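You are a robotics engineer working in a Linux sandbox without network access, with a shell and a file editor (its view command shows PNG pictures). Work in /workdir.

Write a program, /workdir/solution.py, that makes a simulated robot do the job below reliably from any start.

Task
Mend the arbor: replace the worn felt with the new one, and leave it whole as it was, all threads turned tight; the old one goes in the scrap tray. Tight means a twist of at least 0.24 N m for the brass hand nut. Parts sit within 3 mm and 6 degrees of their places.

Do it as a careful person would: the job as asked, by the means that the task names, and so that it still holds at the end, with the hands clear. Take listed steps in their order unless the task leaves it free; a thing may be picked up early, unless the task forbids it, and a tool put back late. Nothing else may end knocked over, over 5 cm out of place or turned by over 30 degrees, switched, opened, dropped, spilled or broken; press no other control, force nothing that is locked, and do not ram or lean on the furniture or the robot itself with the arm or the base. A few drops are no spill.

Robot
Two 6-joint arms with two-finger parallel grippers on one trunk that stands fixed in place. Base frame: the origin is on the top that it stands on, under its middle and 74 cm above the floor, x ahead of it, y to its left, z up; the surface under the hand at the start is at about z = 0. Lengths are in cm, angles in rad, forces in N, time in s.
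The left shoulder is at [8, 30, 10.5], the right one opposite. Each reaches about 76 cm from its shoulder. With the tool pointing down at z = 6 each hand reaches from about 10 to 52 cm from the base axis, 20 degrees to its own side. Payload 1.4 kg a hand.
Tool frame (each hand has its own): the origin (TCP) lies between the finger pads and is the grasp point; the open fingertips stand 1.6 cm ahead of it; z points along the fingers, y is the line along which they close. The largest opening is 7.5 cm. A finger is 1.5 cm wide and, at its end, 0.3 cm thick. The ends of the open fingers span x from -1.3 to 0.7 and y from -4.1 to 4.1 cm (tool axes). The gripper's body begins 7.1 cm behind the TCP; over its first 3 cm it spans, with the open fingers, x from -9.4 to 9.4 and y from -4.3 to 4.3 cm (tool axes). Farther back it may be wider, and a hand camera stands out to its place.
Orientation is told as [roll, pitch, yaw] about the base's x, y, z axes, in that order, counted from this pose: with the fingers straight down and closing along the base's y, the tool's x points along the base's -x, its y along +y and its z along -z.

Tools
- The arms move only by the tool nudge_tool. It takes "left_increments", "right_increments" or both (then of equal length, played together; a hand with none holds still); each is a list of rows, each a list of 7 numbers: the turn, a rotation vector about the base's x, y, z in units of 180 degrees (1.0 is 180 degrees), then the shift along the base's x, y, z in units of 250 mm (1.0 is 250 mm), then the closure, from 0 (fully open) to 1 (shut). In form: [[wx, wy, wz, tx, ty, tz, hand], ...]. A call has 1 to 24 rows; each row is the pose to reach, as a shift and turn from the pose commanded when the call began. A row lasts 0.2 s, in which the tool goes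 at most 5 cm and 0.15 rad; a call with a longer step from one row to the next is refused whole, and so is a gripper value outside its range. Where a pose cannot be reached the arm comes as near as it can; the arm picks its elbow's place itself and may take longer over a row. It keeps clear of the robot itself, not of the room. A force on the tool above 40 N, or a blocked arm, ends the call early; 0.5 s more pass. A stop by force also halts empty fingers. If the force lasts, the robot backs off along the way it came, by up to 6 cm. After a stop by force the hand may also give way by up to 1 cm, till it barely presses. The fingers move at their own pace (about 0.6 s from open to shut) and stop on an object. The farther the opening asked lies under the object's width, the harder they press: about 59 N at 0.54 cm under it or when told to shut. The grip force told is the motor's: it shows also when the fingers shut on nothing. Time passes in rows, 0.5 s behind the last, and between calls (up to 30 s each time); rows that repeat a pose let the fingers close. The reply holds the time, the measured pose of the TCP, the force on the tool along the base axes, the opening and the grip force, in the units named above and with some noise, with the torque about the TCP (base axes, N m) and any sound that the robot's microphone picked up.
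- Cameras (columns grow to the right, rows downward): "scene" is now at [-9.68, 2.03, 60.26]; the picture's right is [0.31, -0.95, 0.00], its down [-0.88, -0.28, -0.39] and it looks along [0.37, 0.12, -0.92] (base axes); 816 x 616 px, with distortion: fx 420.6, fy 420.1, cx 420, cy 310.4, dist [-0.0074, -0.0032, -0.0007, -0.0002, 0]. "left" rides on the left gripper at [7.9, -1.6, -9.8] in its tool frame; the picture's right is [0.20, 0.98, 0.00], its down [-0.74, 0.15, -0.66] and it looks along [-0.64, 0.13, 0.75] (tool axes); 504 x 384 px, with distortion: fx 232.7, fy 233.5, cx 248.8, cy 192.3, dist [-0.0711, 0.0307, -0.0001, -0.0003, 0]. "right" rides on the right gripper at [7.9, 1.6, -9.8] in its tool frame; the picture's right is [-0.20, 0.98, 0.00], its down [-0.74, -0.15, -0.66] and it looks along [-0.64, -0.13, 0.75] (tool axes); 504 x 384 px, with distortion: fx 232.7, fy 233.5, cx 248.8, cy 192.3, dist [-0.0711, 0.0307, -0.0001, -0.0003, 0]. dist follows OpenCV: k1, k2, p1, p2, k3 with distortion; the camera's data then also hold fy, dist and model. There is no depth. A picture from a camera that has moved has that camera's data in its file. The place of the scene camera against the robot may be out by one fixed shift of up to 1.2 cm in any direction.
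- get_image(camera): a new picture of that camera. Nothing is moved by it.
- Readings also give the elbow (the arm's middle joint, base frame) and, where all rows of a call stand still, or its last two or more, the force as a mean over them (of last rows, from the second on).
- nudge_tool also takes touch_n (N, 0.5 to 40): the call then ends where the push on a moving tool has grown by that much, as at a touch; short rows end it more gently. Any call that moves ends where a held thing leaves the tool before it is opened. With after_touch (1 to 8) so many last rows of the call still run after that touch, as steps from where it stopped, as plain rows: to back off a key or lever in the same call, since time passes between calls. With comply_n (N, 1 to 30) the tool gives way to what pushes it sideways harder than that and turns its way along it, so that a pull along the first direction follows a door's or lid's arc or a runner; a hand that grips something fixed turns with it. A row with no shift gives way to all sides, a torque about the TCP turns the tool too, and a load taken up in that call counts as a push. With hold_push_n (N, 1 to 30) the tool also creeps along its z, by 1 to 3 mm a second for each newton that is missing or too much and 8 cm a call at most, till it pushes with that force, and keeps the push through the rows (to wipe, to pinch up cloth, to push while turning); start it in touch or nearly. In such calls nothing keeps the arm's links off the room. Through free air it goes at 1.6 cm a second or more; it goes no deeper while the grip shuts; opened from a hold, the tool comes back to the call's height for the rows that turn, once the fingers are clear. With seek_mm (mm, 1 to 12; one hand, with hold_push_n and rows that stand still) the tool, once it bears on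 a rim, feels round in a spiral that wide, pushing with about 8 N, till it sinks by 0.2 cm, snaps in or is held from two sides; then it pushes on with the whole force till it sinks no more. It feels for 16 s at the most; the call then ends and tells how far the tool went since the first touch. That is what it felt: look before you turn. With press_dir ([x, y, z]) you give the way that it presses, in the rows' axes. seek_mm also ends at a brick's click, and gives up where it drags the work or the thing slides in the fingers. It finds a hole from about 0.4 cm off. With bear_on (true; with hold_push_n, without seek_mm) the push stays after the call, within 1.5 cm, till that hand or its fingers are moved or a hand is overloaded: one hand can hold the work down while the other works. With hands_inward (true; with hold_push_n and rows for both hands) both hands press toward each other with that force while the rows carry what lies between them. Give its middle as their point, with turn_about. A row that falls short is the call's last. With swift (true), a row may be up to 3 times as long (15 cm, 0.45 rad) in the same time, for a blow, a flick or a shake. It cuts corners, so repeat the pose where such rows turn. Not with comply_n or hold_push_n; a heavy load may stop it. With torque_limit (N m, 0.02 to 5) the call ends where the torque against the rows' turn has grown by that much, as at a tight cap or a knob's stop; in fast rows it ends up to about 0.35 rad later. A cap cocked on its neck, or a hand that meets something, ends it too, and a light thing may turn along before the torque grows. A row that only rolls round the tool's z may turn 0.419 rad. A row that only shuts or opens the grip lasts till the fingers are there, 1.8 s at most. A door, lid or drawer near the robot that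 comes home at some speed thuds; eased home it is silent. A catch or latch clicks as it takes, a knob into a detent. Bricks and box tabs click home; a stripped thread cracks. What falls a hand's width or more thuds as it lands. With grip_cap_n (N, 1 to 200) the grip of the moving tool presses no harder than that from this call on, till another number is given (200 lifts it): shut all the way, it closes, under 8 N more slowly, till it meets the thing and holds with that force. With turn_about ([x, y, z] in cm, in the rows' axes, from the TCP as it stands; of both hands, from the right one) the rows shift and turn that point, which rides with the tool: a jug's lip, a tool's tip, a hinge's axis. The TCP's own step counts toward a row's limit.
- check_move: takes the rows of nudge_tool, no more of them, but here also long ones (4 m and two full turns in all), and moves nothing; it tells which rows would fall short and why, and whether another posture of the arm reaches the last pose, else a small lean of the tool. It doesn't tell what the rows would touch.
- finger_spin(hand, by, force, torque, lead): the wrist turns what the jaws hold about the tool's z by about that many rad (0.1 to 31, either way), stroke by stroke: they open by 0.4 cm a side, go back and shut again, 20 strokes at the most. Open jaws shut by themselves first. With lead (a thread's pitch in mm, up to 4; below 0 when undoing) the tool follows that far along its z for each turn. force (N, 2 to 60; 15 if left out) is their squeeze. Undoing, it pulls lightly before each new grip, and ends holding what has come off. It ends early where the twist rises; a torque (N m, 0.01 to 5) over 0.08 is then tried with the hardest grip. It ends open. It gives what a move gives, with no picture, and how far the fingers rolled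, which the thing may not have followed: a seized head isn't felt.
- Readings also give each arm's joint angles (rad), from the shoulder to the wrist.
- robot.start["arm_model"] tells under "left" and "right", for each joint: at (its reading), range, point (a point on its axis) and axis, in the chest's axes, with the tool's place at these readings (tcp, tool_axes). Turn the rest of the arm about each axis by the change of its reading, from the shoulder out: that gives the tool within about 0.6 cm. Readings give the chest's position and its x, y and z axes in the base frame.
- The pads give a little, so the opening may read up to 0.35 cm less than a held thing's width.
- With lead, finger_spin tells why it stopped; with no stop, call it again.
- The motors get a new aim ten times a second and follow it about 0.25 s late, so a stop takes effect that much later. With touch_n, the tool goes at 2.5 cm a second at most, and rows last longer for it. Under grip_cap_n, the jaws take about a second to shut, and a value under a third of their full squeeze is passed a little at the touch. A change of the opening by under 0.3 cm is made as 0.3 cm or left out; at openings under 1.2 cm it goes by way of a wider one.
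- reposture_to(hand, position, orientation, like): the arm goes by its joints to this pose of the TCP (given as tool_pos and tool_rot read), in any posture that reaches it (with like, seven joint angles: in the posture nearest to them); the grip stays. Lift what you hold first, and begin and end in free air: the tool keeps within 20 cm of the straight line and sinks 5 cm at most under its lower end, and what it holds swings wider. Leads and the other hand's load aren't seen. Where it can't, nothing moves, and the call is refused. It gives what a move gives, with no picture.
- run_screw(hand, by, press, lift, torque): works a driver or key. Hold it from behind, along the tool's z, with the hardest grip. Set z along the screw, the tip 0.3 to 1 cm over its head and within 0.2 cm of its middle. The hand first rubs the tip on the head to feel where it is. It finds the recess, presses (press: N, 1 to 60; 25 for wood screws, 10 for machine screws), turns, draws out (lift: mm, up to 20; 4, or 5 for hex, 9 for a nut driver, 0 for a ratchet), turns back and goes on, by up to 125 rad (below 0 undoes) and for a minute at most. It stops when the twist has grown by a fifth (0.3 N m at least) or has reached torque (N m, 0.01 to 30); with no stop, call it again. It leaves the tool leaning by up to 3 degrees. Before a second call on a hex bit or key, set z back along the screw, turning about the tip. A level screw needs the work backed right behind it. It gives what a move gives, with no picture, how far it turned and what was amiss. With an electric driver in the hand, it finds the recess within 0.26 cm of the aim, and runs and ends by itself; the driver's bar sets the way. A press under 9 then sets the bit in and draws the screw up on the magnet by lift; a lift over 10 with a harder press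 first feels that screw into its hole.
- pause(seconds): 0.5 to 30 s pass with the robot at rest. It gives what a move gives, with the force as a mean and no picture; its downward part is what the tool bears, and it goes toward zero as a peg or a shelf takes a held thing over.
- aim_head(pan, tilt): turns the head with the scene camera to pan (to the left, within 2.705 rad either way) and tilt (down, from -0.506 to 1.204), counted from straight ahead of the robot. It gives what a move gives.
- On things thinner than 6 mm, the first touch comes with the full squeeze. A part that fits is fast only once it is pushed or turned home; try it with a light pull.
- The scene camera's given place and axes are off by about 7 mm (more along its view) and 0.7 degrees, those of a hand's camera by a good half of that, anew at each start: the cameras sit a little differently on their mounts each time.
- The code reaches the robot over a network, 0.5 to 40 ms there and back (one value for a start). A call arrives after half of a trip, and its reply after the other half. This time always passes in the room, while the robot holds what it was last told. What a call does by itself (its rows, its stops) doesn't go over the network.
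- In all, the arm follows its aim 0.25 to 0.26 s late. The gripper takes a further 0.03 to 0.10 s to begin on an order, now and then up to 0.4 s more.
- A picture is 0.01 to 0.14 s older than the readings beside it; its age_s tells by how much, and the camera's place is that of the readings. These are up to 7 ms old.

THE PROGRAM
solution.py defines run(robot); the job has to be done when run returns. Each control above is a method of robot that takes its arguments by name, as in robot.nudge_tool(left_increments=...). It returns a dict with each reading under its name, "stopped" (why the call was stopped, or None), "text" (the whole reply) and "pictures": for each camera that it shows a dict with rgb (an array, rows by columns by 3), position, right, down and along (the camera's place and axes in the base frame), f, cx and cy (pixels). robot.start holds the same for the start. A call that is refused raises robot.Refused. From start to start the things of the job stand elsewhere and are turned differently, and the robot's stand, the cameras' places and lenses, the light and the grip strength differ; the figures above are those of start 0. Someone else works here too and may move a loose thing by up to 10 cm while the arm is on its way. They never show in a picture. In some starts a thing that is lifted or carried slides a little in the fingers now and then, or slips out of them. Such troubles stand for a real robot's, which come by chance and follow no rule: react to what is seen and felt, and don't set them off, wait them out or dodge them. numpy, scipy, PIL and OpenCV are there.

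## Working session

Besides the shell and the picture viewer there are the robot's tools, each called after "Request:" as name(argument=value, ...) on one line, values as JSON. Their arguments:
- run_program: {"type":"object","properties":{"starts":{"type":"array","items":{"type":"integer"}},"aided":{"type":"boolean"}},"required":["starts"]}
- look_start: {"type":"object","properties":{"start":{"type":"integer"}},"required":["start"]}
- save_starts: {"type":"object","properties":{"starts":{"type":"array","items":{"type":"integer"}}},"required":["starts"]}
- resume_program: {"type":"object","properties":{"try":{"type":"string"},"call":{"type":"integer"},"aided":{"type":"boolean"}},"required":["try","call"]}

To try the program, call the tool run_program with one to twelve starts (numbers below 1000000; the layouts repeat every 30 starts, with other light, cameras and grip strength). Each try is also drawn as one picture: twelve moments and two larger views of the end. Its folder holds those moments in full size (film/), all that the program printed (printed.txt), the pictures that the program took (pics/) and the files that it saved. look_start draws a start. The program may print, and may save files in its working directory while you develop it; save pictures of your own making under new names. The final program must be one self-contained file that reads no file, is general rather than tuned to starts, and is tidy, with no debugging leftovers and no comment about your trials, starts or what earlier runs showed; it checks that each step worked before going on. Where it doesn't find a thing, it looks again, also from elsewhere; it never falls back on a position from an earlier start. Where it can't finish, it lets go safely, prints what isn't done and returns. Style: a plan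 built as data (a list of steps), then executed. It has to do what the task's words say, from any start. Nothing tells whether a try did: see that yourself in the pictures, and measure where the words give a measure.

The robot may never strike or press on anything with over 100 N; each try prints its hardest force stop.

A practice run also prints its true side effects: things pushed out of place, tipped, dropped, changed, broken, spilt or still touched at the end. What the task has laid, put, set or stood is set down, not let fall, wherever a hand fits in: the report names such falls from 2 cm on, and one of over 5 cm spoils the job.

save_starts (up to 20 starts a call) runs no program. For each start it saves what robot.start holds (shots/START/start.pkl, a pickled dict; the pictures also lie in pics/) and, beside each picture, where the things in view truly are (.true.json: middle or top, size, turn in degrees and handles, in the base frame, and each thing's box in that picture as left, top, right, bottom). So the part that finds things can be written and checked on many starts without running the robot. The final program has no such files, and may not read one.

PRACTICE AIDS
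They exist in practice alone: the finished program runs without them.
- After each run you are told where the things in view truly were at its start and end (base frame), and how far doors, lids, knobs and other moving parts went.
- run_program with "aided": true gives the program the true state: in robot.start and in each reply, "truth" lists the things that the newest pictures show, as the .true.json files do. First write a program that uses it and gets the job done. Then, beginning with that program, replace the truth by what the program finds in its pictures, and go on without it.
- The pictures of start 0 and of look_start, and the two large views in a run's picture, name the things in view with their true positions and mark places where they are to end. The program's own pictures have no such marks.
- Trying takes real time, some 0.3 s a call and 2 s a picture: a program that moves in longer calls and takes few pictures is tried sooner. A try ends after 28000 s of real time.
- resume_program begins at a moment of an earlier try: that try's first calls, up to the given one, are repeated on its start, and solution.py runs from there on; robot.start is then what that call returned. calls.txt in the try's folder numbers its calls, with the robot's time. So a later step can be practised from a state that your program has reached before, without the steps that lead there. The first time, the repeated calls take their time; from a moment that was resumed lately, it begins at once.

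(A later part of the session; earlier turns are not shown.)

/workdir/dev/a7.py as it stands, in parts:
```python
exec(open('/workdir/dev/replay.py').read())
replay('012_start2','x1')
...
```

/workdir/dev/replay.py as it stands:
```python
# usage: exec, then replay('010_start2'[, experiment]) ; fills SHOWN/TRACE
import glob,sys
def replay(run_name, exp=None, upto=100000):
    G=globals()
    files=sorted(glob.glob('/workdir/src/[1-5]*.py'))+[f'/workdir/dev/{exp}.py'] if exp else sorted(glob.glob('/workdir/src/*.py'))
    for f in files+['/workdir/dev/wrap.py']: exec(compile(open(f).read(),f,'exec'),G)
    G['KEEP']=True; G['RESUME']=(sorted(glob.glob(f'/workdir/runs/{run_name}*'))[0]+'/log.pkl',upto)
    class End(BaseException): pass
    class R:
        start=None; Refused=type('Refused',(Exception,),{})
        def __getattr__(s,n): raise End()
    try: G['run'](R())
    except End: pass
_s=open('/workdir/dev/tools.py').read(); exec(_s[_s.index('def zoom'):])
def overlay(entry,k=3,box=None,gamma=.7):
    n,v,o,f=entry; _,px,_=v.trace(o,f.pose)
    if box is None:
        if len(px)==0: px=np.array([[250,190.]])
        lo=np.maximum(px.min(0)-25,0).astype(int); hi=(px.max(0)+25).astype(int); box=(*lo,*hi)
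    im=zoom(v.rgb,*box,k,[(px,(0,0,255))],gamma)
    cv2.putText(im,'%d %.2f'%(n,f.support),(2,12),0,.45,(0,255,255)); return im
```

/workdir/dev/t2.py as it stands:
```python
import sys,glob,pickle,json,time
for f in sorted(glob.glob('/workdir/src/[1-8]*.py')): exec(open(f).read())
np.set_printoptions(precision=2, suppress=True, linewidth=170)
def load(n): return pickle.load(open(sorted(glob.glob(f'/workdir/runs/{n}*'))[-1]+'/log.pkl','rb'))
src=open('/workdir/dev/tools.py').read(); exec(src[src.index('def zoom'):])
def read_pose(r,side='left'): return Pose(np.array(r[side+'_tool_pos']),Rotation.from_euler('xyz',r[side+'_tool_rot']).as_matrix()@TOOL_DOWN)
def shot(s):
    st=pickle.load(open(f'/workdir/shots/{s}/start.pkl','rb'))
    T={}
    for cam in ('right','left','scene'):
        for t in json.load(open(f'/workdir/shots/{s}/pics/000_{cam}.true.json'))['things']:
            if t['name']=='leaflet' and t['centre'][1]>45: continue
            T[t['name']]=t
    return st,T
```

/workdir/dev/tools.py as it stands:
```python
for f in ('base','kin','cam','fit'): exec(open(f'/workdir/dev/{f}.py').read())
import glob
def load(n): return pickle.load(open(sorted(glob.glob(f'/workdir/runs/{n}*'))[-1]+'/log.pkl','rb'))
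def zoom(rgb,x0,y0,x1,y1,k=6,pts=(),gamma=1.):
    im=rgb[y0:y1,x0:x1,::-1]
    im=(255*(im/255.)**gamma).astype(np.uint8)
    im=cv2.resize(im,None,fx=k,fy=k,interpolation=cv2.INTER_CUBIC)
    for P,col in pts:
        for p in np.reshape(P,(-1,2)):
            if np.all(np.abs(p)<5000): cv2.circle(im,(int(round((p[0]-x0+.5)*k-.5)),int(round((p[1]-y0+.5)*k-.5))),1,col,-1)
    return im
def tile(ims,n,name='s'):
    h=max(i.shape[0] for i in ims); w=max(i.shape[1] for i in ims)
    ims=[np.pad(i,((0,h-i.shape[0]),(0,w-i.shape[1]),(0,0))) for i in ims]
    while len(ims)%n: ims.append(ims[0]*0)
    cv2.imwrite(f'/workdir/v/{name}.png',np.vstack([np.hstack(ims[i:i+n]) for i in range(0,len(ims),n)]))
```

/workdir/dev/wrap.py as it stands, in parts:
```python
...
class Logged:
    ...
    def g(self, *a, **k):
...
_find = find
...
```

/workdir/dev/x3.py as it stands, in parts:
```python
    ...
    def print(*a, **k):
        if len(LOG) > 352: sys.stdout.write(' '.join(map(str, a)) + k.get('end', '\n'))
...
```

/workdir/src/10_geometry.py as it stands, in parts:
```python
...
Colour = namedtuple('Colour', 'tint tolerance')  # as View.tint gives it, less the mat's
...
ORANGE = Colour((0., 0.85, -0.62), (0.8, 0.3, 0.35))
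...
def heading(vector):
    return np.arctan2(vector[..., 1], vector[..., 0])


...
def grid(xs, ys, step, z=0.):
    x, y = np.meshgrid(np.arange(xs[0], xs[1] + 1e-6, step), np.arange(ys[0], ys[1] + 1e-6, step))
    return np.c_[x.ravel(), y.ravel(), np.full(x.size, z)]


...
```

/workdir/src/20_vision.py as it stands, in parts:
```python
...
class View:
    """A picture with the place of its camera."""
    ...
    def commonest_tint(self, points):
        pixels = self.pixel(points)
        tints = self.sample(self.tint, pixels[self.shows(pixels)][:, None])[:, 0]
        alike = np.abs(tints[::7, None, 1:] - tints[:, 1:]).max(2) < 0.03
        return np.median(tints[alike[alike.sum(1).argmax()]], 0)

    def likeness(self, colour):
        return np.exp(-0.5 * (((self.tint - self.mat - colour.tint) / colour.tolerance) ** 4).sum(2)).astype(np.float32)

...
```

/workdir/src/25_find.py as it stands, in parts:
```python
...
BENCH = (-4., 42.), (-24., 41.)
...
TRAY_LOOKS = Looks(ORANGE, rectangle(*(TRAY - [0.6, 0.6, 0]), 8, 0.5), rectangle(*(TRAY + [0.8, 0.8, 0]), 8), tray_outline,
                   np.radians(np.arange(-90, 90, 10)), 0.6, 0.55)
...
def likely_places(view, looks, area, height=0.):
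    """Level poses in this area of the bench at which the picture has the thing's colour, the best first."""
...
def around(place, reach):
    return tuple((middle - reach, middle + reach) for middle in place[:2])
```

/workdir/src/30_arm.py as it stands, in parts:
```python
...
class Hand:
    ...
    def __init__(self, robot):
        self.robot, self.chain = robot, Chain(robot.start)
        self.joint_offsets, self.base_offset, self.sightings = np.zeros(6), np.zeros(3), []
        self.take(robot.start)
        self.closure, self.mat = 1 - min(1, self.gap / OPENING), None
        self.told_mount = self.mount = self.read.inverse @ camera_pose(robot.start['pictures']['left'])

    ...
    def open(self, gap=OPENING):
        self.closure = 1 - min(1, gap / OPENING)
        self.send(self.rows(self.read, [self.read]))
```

```bash
cd /workdir; tail -n 110 runs/015_start2/trace.txt | cut -c1-200; cat dev/x1.py; echo; cat dev/x1b.py
```

```text
    grasp [-0.23  0.02  0.89] tilt[ 0.6 -0.1] [(0.93, 121)]
    arbor [ 0.05 -0.    0.01] tilt[0.1 0.2] [(0.92, 190)] tool [17.99  6.57 15.81]
    #181 t307 n11 d [ 0.05 -0.19 -0.06] w0.00 -> [19.11  6.69 16.  ] yaw-1.143 F [-0.2, 0.2, -0.7] Mz 0.01 gap 4.1
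     #182 pic left [('steel', [19.0, 7.0, 14.4], 0)]
    grasp [-0.24  0.02  0.9 ] tilt[ 0.6 -0.1] [(0.91, 121)]
    arbor [0.   0.04 0.05] tilt[0.1 0.1] [(0.94, 191)] tool [18.08  6.3  15.77]
    #183 t310 n11 d [-0.07  0.11  0.03] w0.00 -> [19.05  6.77 16.  ] yaw-1.143 F [-0.5, -1.7, -0.9] Mz -0.03 gap 4.1
     #184 pic left [('steel', [18.9, 7.1, 14.5], 0)]
    grasp [-0.23  0.02  0.89] tilt[ 0.7 -0.1] [(0.94, 121)]
    arbor [-0.03  0.04  0.02] tilt[0.2 0.1] [(0.93, 188)] tool [18.01  6.38 15.77]
   #185 t314 n16 d [ 0.   -0.01 -0.95] w0.00 -> [19.11  6.75 15.13] yaw-1.142 F [0.1, -2.3, -0.9] Mz 0.01 gap 4.1
    #186 pic left [('steel', [19.0, 7.1, 13.6], 0)]
   grasp [-0.23  0.02  0.89] tilt[ 0.5 -0.1] [(0.88, 121)]
   arbor [-0.04  0.04  0.04] tilt[0.2 0.1] [(0.95, 187)] tool [18.05  6.35 14.89]
  #187 t316 n6 d [-0.07 -0.03 -2.1 ] w-0.00 -> [19.04  6.63 13.16] yaw-1.143 F [0.9, -0.9, 0.2] Mz -0.03 gap 4.1
   #188 t317 n1 d [0. 0. 0.] w0.00 -> [19.02  6.66 13.08] yaw-1.143 F [1.7, -0.4, -0.6] Mz 0.0 gap 5.62
  #189 t318 n2 d [-0.01  0.03  2.68] w-0.00 -> [18.89  6.9  15.77] yaw-1.143 F [-0.6, 2.6, -2.8] Mz 0.0 gap 5.62
   #190 pic left [('steel', [19.0, 7.0, 11.5], 0)]
   arbor [-0.09  0.02  0.09] tilt[0.1 0.1] [(0.94, 215)] tool [17.83  6.51 15.52]
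  gauge 11.94 [(0.6, 120)]
  #191 t318 n1 d [-0.01  0.01  1.28] w-0.00 -> [18.89  6.86 17.09] yaw-1.143 F [-1.3, 2.7, -1.5] Mz -0.04 gap 5.62
pick_up brass hand nut
  #192 t320 n1 d [0. 0. 0.] w0.00 -> [18.9   6.87 17.1 ] yaw-1.143 F [0.3, 0.6, -0.8] Mz 0.0 gap 7.49
 travel [14.   19.5   7.5   0.76]
   #194 t323 n13 d [-3.49 13.36 -9.34] w0.94 -> [15.4  20.32  7.86] yaw-0.204 F [-0.3, -1.4, 1.8] Mz 0.01 gap 7.49
   #195 pic left
   find BRASS [13.86 19.77  1.54] tilt[-0.1 -0.1] [(0.93, 121)]
   find BRASS [13.86 19.77  1.54] tilt[-0.1 -0.1] [(0.93, 121)]
   #196 t326 n15 d [-0.19  0.24 -4.  ] w0.00 -> [15.19 20.52  3.69] yaw-0.203 F [0.8, -0.2, -1.0] Mz -0.02 gap 7.49
   #197 pic left
   find BRASS [13.74 19.73  1.66] tilt[-0.  -0.1] [(0.97, 118)]
   find BRASS [13.74 19.73  1.66] tilt[-0.  -0.1] [(0.97, 118)]
   #198 t329 n11 d [-0.08 -0.03  0.28] w-0.00 -> [15.12 20.48  3.99] yaw-0.202 F [-1.0, -0.3, 0.0] Mz 0.04 gap 7.49
   #199 pic left
   find BRASS [13.79 19.76  1.65] tilt[-0.1 -0. ] [(0.96, 118)]
   find BRASS [13.78 19.76  1.65] tilt[-0.1 -0. ] [(0.96, 118)]
  #200 t331 n4 d [ 0.05  0.03 -2.  ] w-0.00 -> [15.26 20.44  2.14] yaw-0.206 F [0.6, -1.0, 0.4] Mz 0.01 gap 7.49
   #201 pic left
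   find BRASS [13.76 19.71  1.66] tilt[-0.1 -0.1] [(0.97, 116)]
   find BRASS [13.76 19.71  1.66] tilt[-0.1 -0.1] [(0.97, 116)]
   #202 t333 n1 d [0. 0. 0.] w0.00 -> [15.12 20.51  2.03] yaw-0.208 F [0.9, -1.0, 0.7] Mz -0.06 gap 3.47
  #203 t335 n6 d [-0.06  0.05  5.73] w0.00 -> [15.08 20.6   7.49] yaw-0.206 F [0.4, 0.5, -3.0] Mz 0.0 gap 3.47
   #204 pic left [('brass', [15.0, 20.7, 6.4], 0)]
  grasp [-0.16  0.01  0.21] tilt[ 0.1 -0.1] [(0.91, 116)]
enter_spindle 1.60
 travel (18.09,6.14,17.10,1.60)
   #205 t337 n7 d [  3.88 -13.89   9.89] w0.66 -> [19.03  6.69 17.39] yaw0.454 F [-1.6, 3.7, -4.8] Mz -0.07 gap 3.47
    #206 pic left [('brass', [19.1, 7.0, 16.2], 0)]
   grasp [-0.19  0.03  0.24] tilt[ 0.3 -0.2] [(0.91, 116)]
   arbor [-0.03  0.03 -0.03] tilt[0.2 0.2] [(0.84, 275)] tool [18.22  6.17 17.12]
   #207 t340 n12 d [-0.24 -0.06 -1.25] w0.00 -> [18.85  6.64 16.2 ] yaw0.457 F [-0.4, -1.2, -0.3] Mz 0.01 gap 3.47
    #208 pic left [('brass', [18.9, 6.9, 14.9], 1)]
   grasp [-0.2   0.03  0.26] tilt[ 0.5 -0.2] [(0.95, 116)]
   arbor [ 0.02  0.02 -0.05] tilt[0.2 0.3] [(0.84, 259)] tool [18.03  6.12 15.89]
  #209 t344 n16 d [ 0.01 -0.01 -0.95] w0.00 -> [18.88  6.64 15.47] yaw0.459 F [1.7, -0.9, 0.7] Mz 0.01 gap 3.47
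   #210 pic left [('brass', [18.9, 7.0, 14.2], 1)]
  grasp [-0.19  0.03  0.24] tilt[ 0.4 -0.2] [(0.92, 116)]
  arbor [-0.   -0.01 -0.02] tilt[0.2 0.3] [(0.84, 255)] tool [18.05  6.13 15.18]
turn_nut -3.20
  #211 t349 n23 d [ 0.21 -0.04  0.03] w3.08 -> [19.02  6.23 15.47] yaw-2.730 F [1.0, -0.7, -0.4] Mz 0.11 gap 3.47
 #212 pic left [('brass', [19.0, 7.0, 13.9], 0)]
regrip_nut 1.60 50
   #213 t350 n1 d [0. 0. 0.] w0.00 -> [19.    6.26 15.49] yaw-2.730 F [0.4, -1.4, 1.3] Mz 0.03 gap 4.95
  #214 t355 n23 d [-0.18  0.33 -0.16] w-3.10 -> [18.73  6.81 15.29] yaw0.436 F [2.4, -3.5, 2.7] Mz -0.06 gap 4.95
   #215 pic left
   arbor [ 0.04  0.01 -0.07] tilt[0.1 0.2] [(0.81, 266)] tool [17.89  6.28 14.99]
  gauge 14.79 [(0.9, 116)]
  #216 t356 n1 d [ 0.11 -0.14 -0.11] w0.02 -> [18.81  6.77 15.16] yaw0.457 F [-0.9, 0.4, -1.7] Mz -0.07 gap 4.95
   #217 t357 n1 d [0. 0. 0.] w0.00 -> [18.92  6.7  15.15] yaw0.461 F [0.8, -1.0, 1.2] Mz 0.01 gap 3.47
turn_nut -3.20 0.20
  #218 t362 n23 d [ 0.16 -0.14 -0.18] w3.08 -> [19.14  6.28 15.38] yaw-2.733 F [1.6, -3.1, 5.0] Mz 0.04 gap 3.43
 #219 pic left [('brass', [19.0, 7.0, 13.8], 0)]
regrip_nut 1.60 50
   #220 t363 n1 d [0. 0. 0.] w0.00 -> [19.16  6.33 15.38] yaw-2.737 F [2.1, -1.8, 2.2] Mz 0.04 gap 4.95
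  #221 t368 n23 d [-0.33  0.27 -0.21] w-3.09 -> [18.76  6.83 14.79] yaw0.452 F [-1.4, 0.6, 0.3] Mz 0.01 gap 4.95
   #222 pic left
   arbor [ 0.08  0.04 -0.1 ] tilt[0.2 0.2] [(0.83, 265)] tool [17.91  6.31 14.51]
  gauge 14.72 [(0.95, 116)]
  #223 t369 n1 d [ 0.16 -0.14  0.25] w0.01 -> [18.9  6.7 15. ] yaw0.456 F [-0.3, 0.2, -1.3] Mz 0.0 gap 4.95
   #224 t370 n1 d [0. 0. 0.] w0.00 -> [18.86  6.65 14.99] yaw0.457 F [-2.5, 4.7, -0.5] Mz -0.04 gap 3.43
turn_nut -3.20 0.20
  #225 t376 n23 d [ 0.14 -0.14 -0.17] w3.08 -> [19.11  6.24 15.19] yaw-2.740 F [3.3, -6.0, 6.3] Mz 0.08 gap 3.43
 #226 pic left [('brass', [19.0, 7.0, 13.7], 0)]
regrip_nut 1.60 50
   #227 t377 n1 d [0. 0. 0.] w0.00 -> [19.12  6.27 15.17] yaw-2.738 F [0.4, -2.0, 2.0] Mz -0.01 gap 4.95
  #228 t382 n23 d [-0.27  0.33 -0.07] w-3.09 -> [18.71  6.78 14.78] yaw0.452 F [2.3, -2.8, 1.4] Mz -0.07 gap 4.95
   #229 pic left
   arbor [ 0.02  0.04 -0.08] tilt[0.2 0.2] [(0.83, 263)] tool [17.85  6.26 14.47]
  gauge 14.62 [(0.91, 116)]
  #230 t383 n1 d [ 0.17 -0.1   0.21] w0.01 -> [18.8   6.84 15.04] yaw0.459 F [-1.9, 3.1, -2.8] Mz -0.06 gap 4.95
   #231 t384 n1 d [0. 0. 0.] w0.00 -> [18.91  6.68 15.05] yaw0.460 F [2.9, -3.4, 2.8] Mz -0.02 gap 3.43
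turn_nut -3.20 0.20
  #232 t389 n23 d [ 0.13 -0.15 -0.18] w3.08 -> [19.15  6.26 15.22] yaw-2.738 F [1.7, -4.2, 5.1] Mz 0.07 gap 3.43
 #233 pic left [('brass', [19.0, 7.0, 13.6], 0)]
regrip_nut 1.60 50
   #234 t390 n1 d [0. 0. 0.] w0.00 -> [19.13  6.43 15.01] yaw-2.737 F [0.1, -0.3, 0.8] Mz 0.01 gap 4.95
  #235 t395 n23 d [-0.27  0.18 -0.01] w-3.09 -> [18.78  6.81 14.83] yaw0.452 F [0.8, -1.9, 0.5] Mz -0.06 gap 4.95
   #236 pic left
   arbor [ 0.03  0.04 -0.07] tilt[0.2 0.2] [(0.84, 263)] tool [17.88  6.28 14.52]
  gauge 14.53 [(0.95, 116)]
  #237 t396 n1 d [ 0.15 -0.13  0.08] w0.01 -> [18.87  6.8  14.91] yaw0.457 F [-0.8, 1.1, -1.3] Mz -0.03 gap 4.95
   #238 t397 n1 d [0. 0. 0.] w0.00 -> [18.92  6.69 14.93] yaw0.461 F [0.3, 1.1, -0.3] Mz -0.05 gap 3.47
turn_nut -3.20 0.20
  #239 t402 n23 d [ 0.12 -0.16 -0.18] w3.08 -> [19.13  6.28 15.14] yaw-2.737 F [0.7, -2.9, 5.5] Mz 0.12 gap 3.43
 #240 pic left
nut_comes_off
  #241 t403 n3 d [-0.    0.01  0.6 ] w0.00 -> [19.12  6.33 15.15] yaw-2.736 F [0.1, 2.5, -3.5] Mz -0.04 gap 3.43
  #242 t404 n2 d [ 0.   -0.01 -0.6 ] w-0.00 -> [19.11  6.26 15.13] yaw-2.737 F [1.3, -3.6, 4.9] Mz 0.02 gap 3.43
nut_comes_off = False
 #243 pic left


def run(robot):
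    job = Job(robot); hand = job.hand
    job.survey(); job.calibrate()
    job.lay_aside(NUT); job.lay_aside(FLANGE); job.scrap(WORN_FELT)
    job.slip_on(NEW_FELT); job.slip_on(FLANGE)
    job.fetch(NUT)
    job.enter_spindle(STROKE / 2)
    job.stack[NUT] = THREAD_START + NUT.height
    job.turn_nut(-STROKE); hand.look()
    for k in range(4):
        job.regrip_nut(STROKE / 2, FIRM_GRIP)
        job.turn_nut(-STROKE, 0.2); hand.look()
    job.nut_comes_off(); hand.look()
    for k in range(10):
        job.regrip_nut(STROKE / 2, FIRM_GRIP)
        if job.stack[NUT] < 14.02: break
        if job.turn_nut(-STROKE, 0.1, torque_limit=0.2): break
    for k in range(2):
        job.turn_nut(-STROKE, 0., 0.07, torque_limit=0.15); job.regrip_nut(STROKE / 2, FIRM_GRIP)
    def state():
        hand.picture(); T = TRUTH['brass hand nut']
        print('(%.0f M%.2f)' % (T['yaw'], hand.moment[2]), end=' '); return T['yaw']
    def test(sign, limit):
        print('test', sign, end=' '); a = heading(-hand.read.R[:, 0]); ms = []
        for k in range(8):
            job.turn_nut(sign * 0.02, 0., 0.03); ms.append(hand.moment[2])
            if -sign * hand.moment[2] > limit: break
        print(np.array(ms), 'turned %.1f' % np.degrees(wrap(heading(-hand.read.R[:, 0]) - a)), end=' '); state(); print()
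    job.regrip_nut(0., 20)
    r = robot.finger_spin(hand='left', by=6, force=15, torque=0.35, lead=1.75); hand.take(r); job.held = None
    print([l for l in r['text'].split('\n') if not l.startswith(('right', 'left', 'chest', 'head'))]); state()
    for k in range(3):
        job.regrip_nut(0.3 * k, 200)
        test(1, 0.3 + 0.1 * k); test(-1, 0.45 + 0.1 * k)
    job.let_go(); job.rise_to(HOVER)



def run(robot):
    job = Job(robot); hand = job.hand
    job.survey(); job.calibrate()
    job.lay_aside(NUT); job.lay_aside(FLANGE); job.scrap(WORN_FELT)
    job.slip_on(NEW_FELT); job.slip_on(FLANGE)
    job.fetch(NUT)
    job.enter_spindle(STROKE / 2)
    job.stack[NUT] = THREAD_START + NUT.height
    job.turn_nut(-STROKE); hand.look()
    for k in range(4):
        job.regrip_nut(STROKE / 2, FIRM_GRIP)
        job.turn_nut(-STROKE, 0.2); hand.look()
    job.nut_comes_off(); hand.look()
    for k in range(10):
        job.regrip_nut(STROKE / 2, FIRM_GRIP)
        if job.stack[NUT] < 14.02: break
        if job.turn_nut(-STROKE, 0.1, torque_limit=0.2): break
    for k in range(2):
        job.turn_nut(-STROKE, 0., 0.07, torque_limit=0.15); job.regrip_nut(STROKE / 2, FIRM_GRIP)
    def state():
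        hand.picture(); T = TRUTH['brass hand nut']
        print('(%.0f %.0f M%.2f g%.2f)' % (np.degrees(heading(-hand.read.R[:, 0])), T['yaw'], hand.moment[2], hand.gap), end=' '); return T['yaw']
    state(); job.turn_nut(-1.0, 0., 0.07); state()
    for target in (0.25, 0.4, 0.55):
        print('\ntighten', target)
        for k in range(20):
            job.turn_nut(-0.06 if hand.moment[2] < 0.15 else -0.02, 0., 0.02); y = state()
            if hand.moment[2] > target: break
        print('\nundo')
        for k in range(16):
            job.turn_nut(0.025, 0., 0.02)
            if abs(wrap(np.radians(state() - y))) > 0.05: break
    job.let_go(); job.rise_to(HOVER)
```

```bash
cd /workdir; cat runs/024_start2/printed.txt | cut -c1-900 | head -60; echo ....; cat runs/025_start2/printed.txt | cut -c1-900 | head -60; diff runs/025_start2/solution.py runs/024_start2/solution.py | head -70
```

```text
step 0.14 sink 0.0: (-177 M-0.15) (-177 M0.65) undo peak -0.8 (-176 M-0.64) adings[first + 1:first + 1 + self.ROWS]), **options)
  File "solution.py", line 600, in send
    raise Slip('the part slipped out of the fingers')
<run_path>.Slip: the part slipped out of the fingers

calls 314 real 86 cpu 16 troubles ['TROUBLE in turn_nut the part slipped out of the fingers []']
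....
['t: 632.1', 'fingers rolled: 1.1', 'strokes: 4']
(-94 M0.01) test 1 [-0.11 -0.15 -0.33] turned 0.7 (-94 M-0.33) 
test -1 [-0.17 -0.05  0.02  0.17  0.29  0.43  0.54] turned -1.6 (-95 M0.54) 
test 1 [-0.1  -0.4  -0.46] turned 0.6 (-94 M-0.46) 
test -1 [-0.27 -0.08  0.08  0.06  0.1   0.15  0.07  0.04] turned -5.1 (-98 M0.04) 
test 1 [-0.07 -0.1  -0.03 -0.13 -0.21 -0.22 -0.29 -0.4 ] turned 6.1 (-97 M-0.40) 
test -1 [-0.32 -0.04  0.08  0.23  0.3   0.43  0.63  0.12] turned -3.7 (-100 M0.12) 
calls 362 real 237 cpu 20 troubles []
1160,1171c1160,1178
<     def test(sign, limit):
<         print('test', sign, end=' '); a = heading(-hand.read.R[:, 0]); ms = []
<         for k in range(8):
<             job.turn_nut(sign * 0.02, 0., 0.03); ms.append(hand.moment[2])
<             if -sign * hand.moment[2] > limit: break
<         print(np.array(ms), 'turned %.1f' % np.degrees(wrap(heading(-hand.read.R[:, 0]) - a)), end=' '); state(); print()
<     job.regrip_nut(0., 20)
<     r = robot.finger_spin(hand='left', by=6, force=15, torque=0.35, lead=1.75); hand.take(r); job.held = None
<     print([l for l in r['text'].split('\n') if not l.startswith(('right', 'left', 'chest', 'head'))]); state()
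<     for k in range(3):
<         job.regrip_nut(0.3 * k, 200)
<         test(1, 0.3 + 0.1 * k); test(-1, 0.45 + 0.1 * k)
---
>     for rep in range(15):
>         step = (0.14, 0.07, 0.03)[rep % 3]; sink = (0., 0.4, -0.4, 0., 0.)[rep // 3]
>         print('\nstep', step, 'sink', sink, end=': ')
>         if sink: hand.rise(-sink)
>         job.turn_nut(-1.0)
>         stopped = job.turn_nut(-2.1, 0., step, torque_limit=0.15)
>         y = state()
>         for k in range(14):
>             job.turn_nut(-0.025, 0., 0.03)
>             if hand.moment[2] > 0.55: break
>         y = state()
>         print('undo', end=' '); worst = 0
>         for k in range(22):
>             job.turn_nut(0.025 if hand.moment[2] < 0.2 else 0.05, 0., 0.03); worst = min(worst, hand.moment[2])
>             if hand.moment[2] > worst + 0.15 or (k > 7 and worst > -0.2): break
>         print('peak', worst, end=' '); state()
>         roll = job.router().station(hand.tool)[3]
>         job.turn_nut(STROKE / 2 - roll, torque_limit=0.9); state()
>         job.regrip_nut(STROKE / 2, 200)
```

```bash
cd /workdir; cat > /tmp/a.py <<'E'
exec(open('/workdir/dev/t2.py').read())
L=load('025')
for i,(n,kw,r) in enumerate(L):
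    if i>288 and n=='get_image' and r.get('truth'):
        T={t['name']:t for t in r['truth']}
        print(i,[ (k[:5],T[k]['centre'],T[k]['yaw'],T[k]['tilt']) for k in ('brass hand nut','steel flange','new felt') if k in T])
print([t for t in L[-4][2].get('truth',[])][:0])
for i in range(len(L)-1,0,-1):
    if L[i][0]=='get_image':
        for t in L[i][2]['truth']: print(t)
        break
E
python3 /tmp/a.py; sed -n 1,5p runs/025_start2/calls.txt; cat runs/021_start2/printed.txt | cut -c1-1500
```

```text
290 [('brass', [19.0, 7.0, 12.9], -79.0, 0), ('steel', [19.0, 7.0, 11.4], -93.0, 0), ('new f', [19.0, 7.0, 9.7], -127.0, 0)]
295 [('brass', [19.0, 7.0, 12.9], -78.0, 0), ('steel', [19.0, 7.0, 11.4], -93.0, 0), ('new f', [19.0, 7.0, 9.7], -127.0, 0)]
299 [('brass', [19.0, 7.0, 12.9], -94.0, 0), ('steel', [19.0, 7.0, 11.4], -117.0, 0), ('new f', [19.0, 7.0, 9.6], -128.0, 0)]
302 [('brass', [19.0, 7.0, 12.9], -94.0, 0), ('steel', [19.0, 7.0, 11.4], -117.0, 0), ('new f', [19.0, 7.0, 9.6], -128.0, 0)]
304 [('brass', [19.0, 7.0, 12.9], -94.0, 0), ('steel', [19.0, 7.0, 11.4], -117.0, 0), ('new f', [19.0, 7.0, 9.6], -128.0, 0)]
310 [('brass', [19.0, 7.0, 12.9], -94.0, 0), ('steel', [19.0, 7.0, 11.4], -117.0, 0), ('new f', [19.0, 7.0, 9.6], -128.0, 0)]
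318 [('brass', [19.0, 7.0, 12.9], -95.0, 0), ('steel', [19.0, 7.0, 11.4], -117.0, 0), ('new f', [19.0, 7.0, 9.6], -128.0, 0)]
321 [('brass', [19.0, 7.0, 12.9], -95.0, 0), ('steel', [19.0, 7.0, 11.4], -117.0, 0), ('new f', [19.0, 7.0, 9.6], -128.0, 0)]
327 [('brass', [19.0, 7.0, 12.9], -94.0, 0), ('steel', [19.0, 7.0, 11.4], -117.0, 0), ('new f', [19.0, 7.0, 9.6], -128.0, 0)]
336 [('brass', [19.0, 7.0, 12.9], -98.0, 0), ('steel', [19.0, 7.0, 11.4], -117.0, 0), ('new f', [19.0, 7.0, 9.6], -128.0, 0)]
339 [('brass', [19.0, 7.0, 12.9], -98.0, 0), ('steel', [19.0, 7.0, 11.4], -117.0, 0), ('new f', [19.0, 7.0, 9.6], -128.0, 0)]
350 [('brass', [19.0, 7.0, 12.9], -97.0, 0), ('steel', [19.0, 7.0, 11.4], -117.0, 0), ('new f', [19.0, 7.0, 9.6], -128.0, 0)]
359 [('brass', [19.0, 7.0, 12.9], -100.0, 0), ('steel', [19.0, 7.0, 11.4], -117.0, 0), ('new f', [19.0, 7.0, 9.6], -128.0, 0)]
[]
{'name': 'new felt', 'centre': [19.0, 7.0, 9.6], 'size': [5.8, 5.8, 2.5], 'yaw': -128.0, 'tilt': 0, 'foot_top_z': [8.4, 10.9]}
{'name': 'steel flange', 'centre': [19.0, 7.0, 11.4], 'size': [4.2, 4.2, 1.1], 'yaw': -117.0, 'tilt': 0, 'foot_top_z': [10.9, 12.0]}
{'name': 'brass hand nut', 'centre': [19.0, 7.0, 12.9], 'size': [3.6, 3.6, 1.9], 'yaw': -100.0, 'tilt': 0, 'foot_top_z': [12.0, 13.9]}
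{'name': 'worn felt', 'centre': [16.0, -10.4, 1.7], 'size': [5.8, 5.8, 2.5], 'yaw': -105.0, 'tilt': 0, 'foot_top_z': [0.4, 2.9]}
{'name': 'tray', 'top': [15.0, -10.0, 0.4], 'size': [11.4, 12.4], 'yaw': -90.0}
{'name': 'scrap tray', 'centre': [15.0, -10.0, 1.5], 'size': [12.0, 13.0, 3.0], 'yaw': -90.0, 'tilt': 0, 'foot_top_z': [0.0, 3.0]}
{'name': 'leaflet', 'centre': [45.6, 4.5, 13.3], 'size': [42.0, 19.3, 26.5], 'yaw': -90.0, 'tilt': 0, 'foot_top_z': [0.0, 26.5]}
{'name': 'black clamp knob', 'centre': [9.0, 45.0, 1.1], 'size': [3.4, 3.4, 2.2], 'yaw': 90.0, 'tilt': 0, 'foot_top_z': [0.0, 2.2]}
{'name': 'gauge holder', 'centre': [23.0, 50.0, 2.4], 'size': [7.0, 6.0, 4.8], 'yaw': -90.0, 'tilt': 0, 'foot_top_z': [0.0, 4.8]}
1 0.0 s get_image
2 2.9 s nudge_tool
3 5.4 s nudge_tool
4 5.4 s get_image
5 5.7 s get_image
(-37 -90 M-0.05 F-0 g3.47) 
undo
(-37 -90 M-0.11 F0 g3.47) (-36 -90 M-0.14 F-0 g3.47) (-36 -89 M-0.14 F0 g3.47) (-35 -88 M-0.08 F-0 g3.47) (-34 -88 M-0.13 F1 g3.47) (-34 -87 M-0.14 F0 g3.47) (-22 -75 M-0.12 F-0 g3.47) 
tighten 0.4
(-25 -78 M0.08 F-0 g3.47) (-29 -82 M0.07 F1 g3.47) (-34 -86 M0.09 F0 g3.47) (-38 -91 M0.10 F-0 g3.47) (-43 -95 M0.11 F2 g3.47) (-47 -100 M0.08 F0 g3.47) (-52 -104 M0.15 F-0 g3.47) (-55 -107 M0.31 F-0 g3.47) (-56 -108 M0.32 F1 g3.47) (-57 -108 M0.39 F1 g3.47) (-58 -109 M0.34 F-0 g3.47) (-59 -109 M0.33 F1 g3.47) (-61 -110 M0.27 F1 g3.47) (-63 -110 M0.22 F1 g3.47) (-64 -111 M0.15 F0 g3.43) (-69 -115 M0.17 F1 g3.43) (-71 -117 M0.14 F-0 g3.43) (-75 -120 M0.13 F1 g3.43) (-79 -123 M0.19 F2 g3.43) (-80 -124 M0.21 F1 g3.43) (-81 -125 M0.18 F1 g3.43) (-82 -126 M0.21 F1 g3.43) (-84 -128 M0.10 F3 g3.43) (-89 -133 M0.09 F2 g3.43) (-93 -137 M0.18 F3 g3.43) (-94 -137 M0.19 F1 g3.43) (-95 -139 M0.21 F1 g3.43) (-96 -139 M0.26 F3 g3.43) (-97 -141 M0.21 F1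 g3.43) (-99 -143 M0.12 F1 g3.43) 
undo
(-99 -143 M-0.02 F1 g3.43) (-99 -143 M-0.09 F1 g3.43) (-98 -142 M-0.15 F0 g3.43) (-98 -142 M-0.15 F0 g3.43) (-97 -141 M-0.11 F0 g3.43) (-96 -140 M-0.10 F-0 g3.43) (-85 -129 M-0.11 F-1 g3.43) 
tighten 0.6
(-86 -130 M0.37 F0 g3.43) (-88 -131 M0.16 F1 g3.43) (-92 -136 M0.14 F1 g3.43) (-97 -140 M0.23 F0 g3.43) (-98 -141 M0.21 F0 g3.43) (-99 -143 M0.17 F1 g3.43) (-100 -143 M0.17 F2 g3.43) (-102 -145 M0.25 F-0 g3.43) (-103 -146 M0.13 F2 g3.43) (-107 -151 M0.17 F2 g3.43) (-108 -151 M0.20 F3 g3.43) (-110 -153 M0.15 F2 g3.43) (-114 -157 M0.17 F2 g3.43) (-115 -158 M0.26 F2 g3.43) (-116 -159 M0.21 F1 g3.43) (-118 -161 M0.15 F3 g3.43) (-122 -165 M0.14 F4 g3.43) (-127 -170 M0.10 F3 g3.43) (-129 -171 M0.52 F4 g3.43) (-131 -174 M0.30 F2 g3.43) (-133 -175 M0.28 F2 g3.43) (-135 -177 M0.25 F-0 g3.43) (-136 -178 M0.19 F-0 g3.43) (-136 -178 M0.32 F2 g3.43) (-137 -179 M0.37 F0 g3.43) (-137 -179 M0.52 F2 g3.43) (-139 179 M0.44 F1 g3.43) (-140 179 M0.50 F2 g3.43) (-140 178 M0.51 F3 g3.43) (-143 175 M0.24 F3 g3.43) 
undo
(-143 175 M0.08 F1 g3.43) (-143 175 M-0.06 F5 g3.43) (-143 175 M-0.07 F-0 g3.43) (-143 175 M-0.21 F0 g3.43) (-142 175 M-0.11 F-0 g3.43) (-142 176 M-0.20 F2 g3.43) (-141 177 M-0.20 F3 g3.43) (-141 177 M-0.39 F0 g3.39) (-141 177 M-0.43 F1 g3.39) (-140 177 M-0.40 F-0 g3.39) (-140 177 M-0.48 F-0 g3.39) (-140 177 M-0.49 F1 g3.39) (-140 177 M-0.63 F0 g3.39) (-139 177 M-0.64 F-1 g3.39) (-139 177 M-0.80 F0 g3.39) (-137 179 M-0.42 F0 g3.39) (-125 -177 M-0.08 F1 g3.47) 
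tighten 0.8
(-126 -176 M0.14 F1 g3.47) (-130 -177 M0.14 F1 g3.43) (-135 179 M0.13 F5 g3.43) (-140 174 M0.09 F2 g3.43) (-143 172 M0.27 F3 g3.39) (-145 171 M0.16 F2 g3.39) (-150 165 M0.09 F3 g3.39) (-154 161 M0.05 F2 g3.39) (-159 157 M0.11 F3 g3.39) (-164 153 M0.12 F3 g3.39) (-167 149 M0.29 F3 g3.39) (-169 148 M0.22 F4 g3.39) (-169 148 M0.45 F5 g3.39) (-170 148 M0.53 F4 g3.39) (-171 148 M0.53 F3 g3.39) (-172 148 M0.59 F2 g3.39) (-172 148 M0.68 F2 g3.39) (-173 148 M0.72 F1 g3.39) (-174 148 M0.84 F4 g3.43) calls 240 real 233 cpu 5 troubles []
```

```bash
cd /workdir; cat > /tmp/a.py <<'E'
exec(open('/workdir/dev/replay.py').read())
replay('015_start2','x4')
e=[x for x in SHOWN if x[0]==126]
v=e[-1][1]
lk=v.likeness(ORANGE)
t=v.tint-v.mat
for p in [(130,60),(150,60),(200,40),(370,100),(390,70),(118,100)]: print(p,t[p[1],p[0]],lk[p[1],p[0]])
print([(x[3].pose.p,x[3].support) for x in e])
print([(g.p,heading(g.R[:,0]),s) for g,s in likely_places(v,TRAY_LOOKS,around([14.32,-10.87],2.5))])
cv2.imwrite('/workdir/v/s.png',np.hstack([v.rgb[...,::-1],np.dstack([lk*255,lk*255*v.open,lk*255]).astype(np.uint8)]))
E
python3 /tmp/a.py
```

```text
calls 192 real 13 cpu 14 troubles []
(130, 60) [0.03 0.04 0.01] 8.366824e-15
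(150, 60) [0.04 0.04 0.01] 1.4561469e-14
(200, 40) [-0.77  0.9  -0.45] 0.63052005
(370, 100) [ 0.07  0.71 -0.39] 0.8875998
(390, 70) [-0.1   0.02  0.03] 9.064959e-16
(118, 100) [0.01 0.03 0.01] 2.4207742e-15
[(array([-0.03,  0.  , -0.15]), 0.8793103448275862), (array([ 15.51, -11.61,  -0.63]), 0.875), (array([ 13.64, -11.18,   0.05]), 0.559322033898305), (array([15.52, -9.18, -0.64]), 0.543859649122807), (array([11.91, -8.21, -0.16]), 0.16279069767441862)]
[(array([ 15.42, -12.17,   0.  ]), np.float64(-1.5707963267948963), np.float64(0.7875937974011457)), (array([ 13.02, -10.97,   0.  ]), np.float64(-1.5707963267948963), np.float64(0.5508292496204376)), (array([15.42, -9.17,  0.  ]), np.float64(-1.5707963267948963), np.float64(0.473156821986101))]
```

View /workdir/v/s.png

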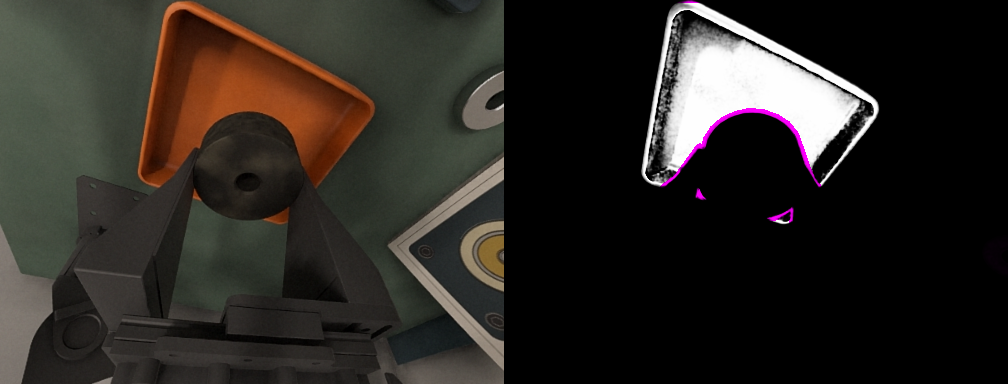

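```bash
cd /workdir; cat > /tmp/a.py <<'E'
exec(open('/workdir/dev/replay.py').read())
replay('015_start2','x4')
e=[x for x in SHOWN if x[0]==126]
v=e[-1][1]
t=v.tint-v.mat
for p in [(175,60),(165,120),(340,140),(355,125),(280,55),(250,80)]: print(p,t[p[1],p[0]])
C=Colour((-0.4,0.95,-0.55),(1.3,0.45,0.45))
TL=TRAY_LOOKS._replace(colour=C)
print([(g.p,heading(g.R[:,0]),s) for g,s in likely_places(v,TL,around([14.32,-10.87],2.5))])
print(_find(v,TL,around([14.32,-10.87],2.5)))
import json
for s in range(0,40):
    st=pickle.load(open(f'/workdir/shots/{s}/start.pkl','rb'))
    view=View(st['pictures']['scene']); view.mat=view.commonest_tint(grid((0, 28), (-20, 28), 0.7))
    a=_find(view,TL,BENCH); b=_find(view,TRAY_LOOKS,BENCH)
    print(s,a.p,np.degrees(heading(a.R[:,0])).round(), (a.p-b.p), end=' | ' if s%2==0 else '\n')
E
python3 /tmp/a.py
```

```text
calls 192 real 13 cpu 14 troubles []
(175, 60) [-0.78  0.95 -0.8 ]
(165, 120) [-0.67  0.95 -0.73]
(340, 140) [-0.58  1.08 -1.38]
(355, 125) [-0.37  1.   -1.08]
(280, 55) [ 0.12  0.83 -0.69]
(250, 80) [ 0.09  0.86 -0.74]
[(array([ 14.82, -11.57,   0.  ]), np.float64(0.0), np.float64(0.7833552774670836)), (array([14.82, -8.57,  0.  ]), np.float64(0.0), np.float64(0.5433832726057839)), (array([ 13.02, -13.37,   0.  ]), np.float64(-1.5707963267948963), np.float64(0.3789848080881825)), (array([ 12.42, -10.37,   0.  ]), np.float64(-0.17453292519943292), np.float64(0.36585220816539743))]
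Pose(p=array([ 14.43, -11.47,   0.22]), R=array([[ 1.,  0., -0.],
       [-0.,  1.,  0.],
       [ 0., -0.,  1.]]))
0 [14.84 -9.81  0.26] -0.0 [0. 0. 0.] | 1 [ 14.37 -10.3   -0.43] -0.0 [0. 0. 0.]
2 [ 14.55 -11.19  -0.8 ] -0.0 [0. 0. 0.] | 3 [ 13.14 -10.57   0.24] 0.0 [0. 0. 0.]
4 [ 15.27 -10.57  -0.08] -0.0 [0. 0. 0.] | 5 [14.98 -8.58  0.2 ] -0.0 [0. 0. 0.]
6 [ 14.94 -10.33   0.41] -0.0 [0. 0. 0.] | 7 [ 15.89 -10.39  -0.04] -0.0 [0. 0. 0.]
8 [ 14.51 -10.73  -0.11] -0.0 [0. 0. 0.] | 9 [15.47 -9.06 -0.11] -0.0 [0. 0. 0.]
10 [ 15.   -10.18   0.48] 0.0 [0. 0. 0.] | 11 [15.87 -9.4  -0.38] -0.0 [ 0. -0. -0.]
12 [13.18 -8.82 -0.35] 0.0 [0. 0. 0.] | 13 [ 14.18 -10.75  -0.31] -0.0 [0. 0. 0.]
14 [16.01 -9.9   0.21] -0.0 [0. 0. 0.] | 15 [ 14.45 -10.05   0.32] 0.0 [0. 0. 0.]
16 [13.63 -8.96 -0.25] -0.0 [0. 0. 0.] | 17 [ 14.67 -11.15   0.51] 0.0 [0. 0. 0.]
18 [15.57 -9.75  0.05] -0.0 [0. 0. 0.] | 19 [ 14.65 -11.1    0.31] -0.0 [0. 0. 0.]
20 [14.01 -9.25 -0.82] -90.0 [-0.38  0.02 -0.87] | 21 [16.29 -9.58  0.18] 1.0 [0. 0. 0.]
22 [ 15.67 -10.53   0.71] 0.0 [0. 0. 0.] | 23 [15.06 -8.72 -0.82] -0.0 [0. 0. 0.]
24 [14.07 -7.92 -0.08] 1.0 [0. 0. 0.] | 25 [15.64 -9.86  0.22] 0.0 [0. 0. 0.]
26 [ 13.71 -10.51   0.33] -0.0 [-0.46 -0.01 -0.02] | 27 [14.98 -9.11 -0.1 ] -0.0 [0. 0. 0.]
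28 [13.69 -8.94 -0.05] -1.0 [0.87 0.39 0.3 ] | 29 [ 13.11 -10.95   0.16] 0.0 [0. 0. 0.]
30 [ 14.67 -10.22  -0.24] -0.0 [0. 0. 0.] | 31 [ 15.5  -12.49   0.01] 0.0 [0. 0. 0.]
32 [15.63 -9.88 -0.41] -91.0 [0. 0. 0.] | 33 [14.25 -8.01 -0.6 ] -0.0 [0. 0. 0.]
34 [ 16.14 -11.78  -0.25] -0.0 [-0.03  0.03  0.06] | 35 [14.46 -7.81  0.25] -1.0 [0. 0. 0.]
36 [12.79 -9.77  0.04] 0.0 [0. 0. 0.] | 37 [ 14.41 -11.27  -0.4 ] 1.0 [0. 0. 0.]
38 [15.44 -9.27 -0.4 ] 0.0 [0. 0. 0.] | 39 [ 15.11 -10.6   -0.08] 1.0 [ 0. -0. -0.]
```

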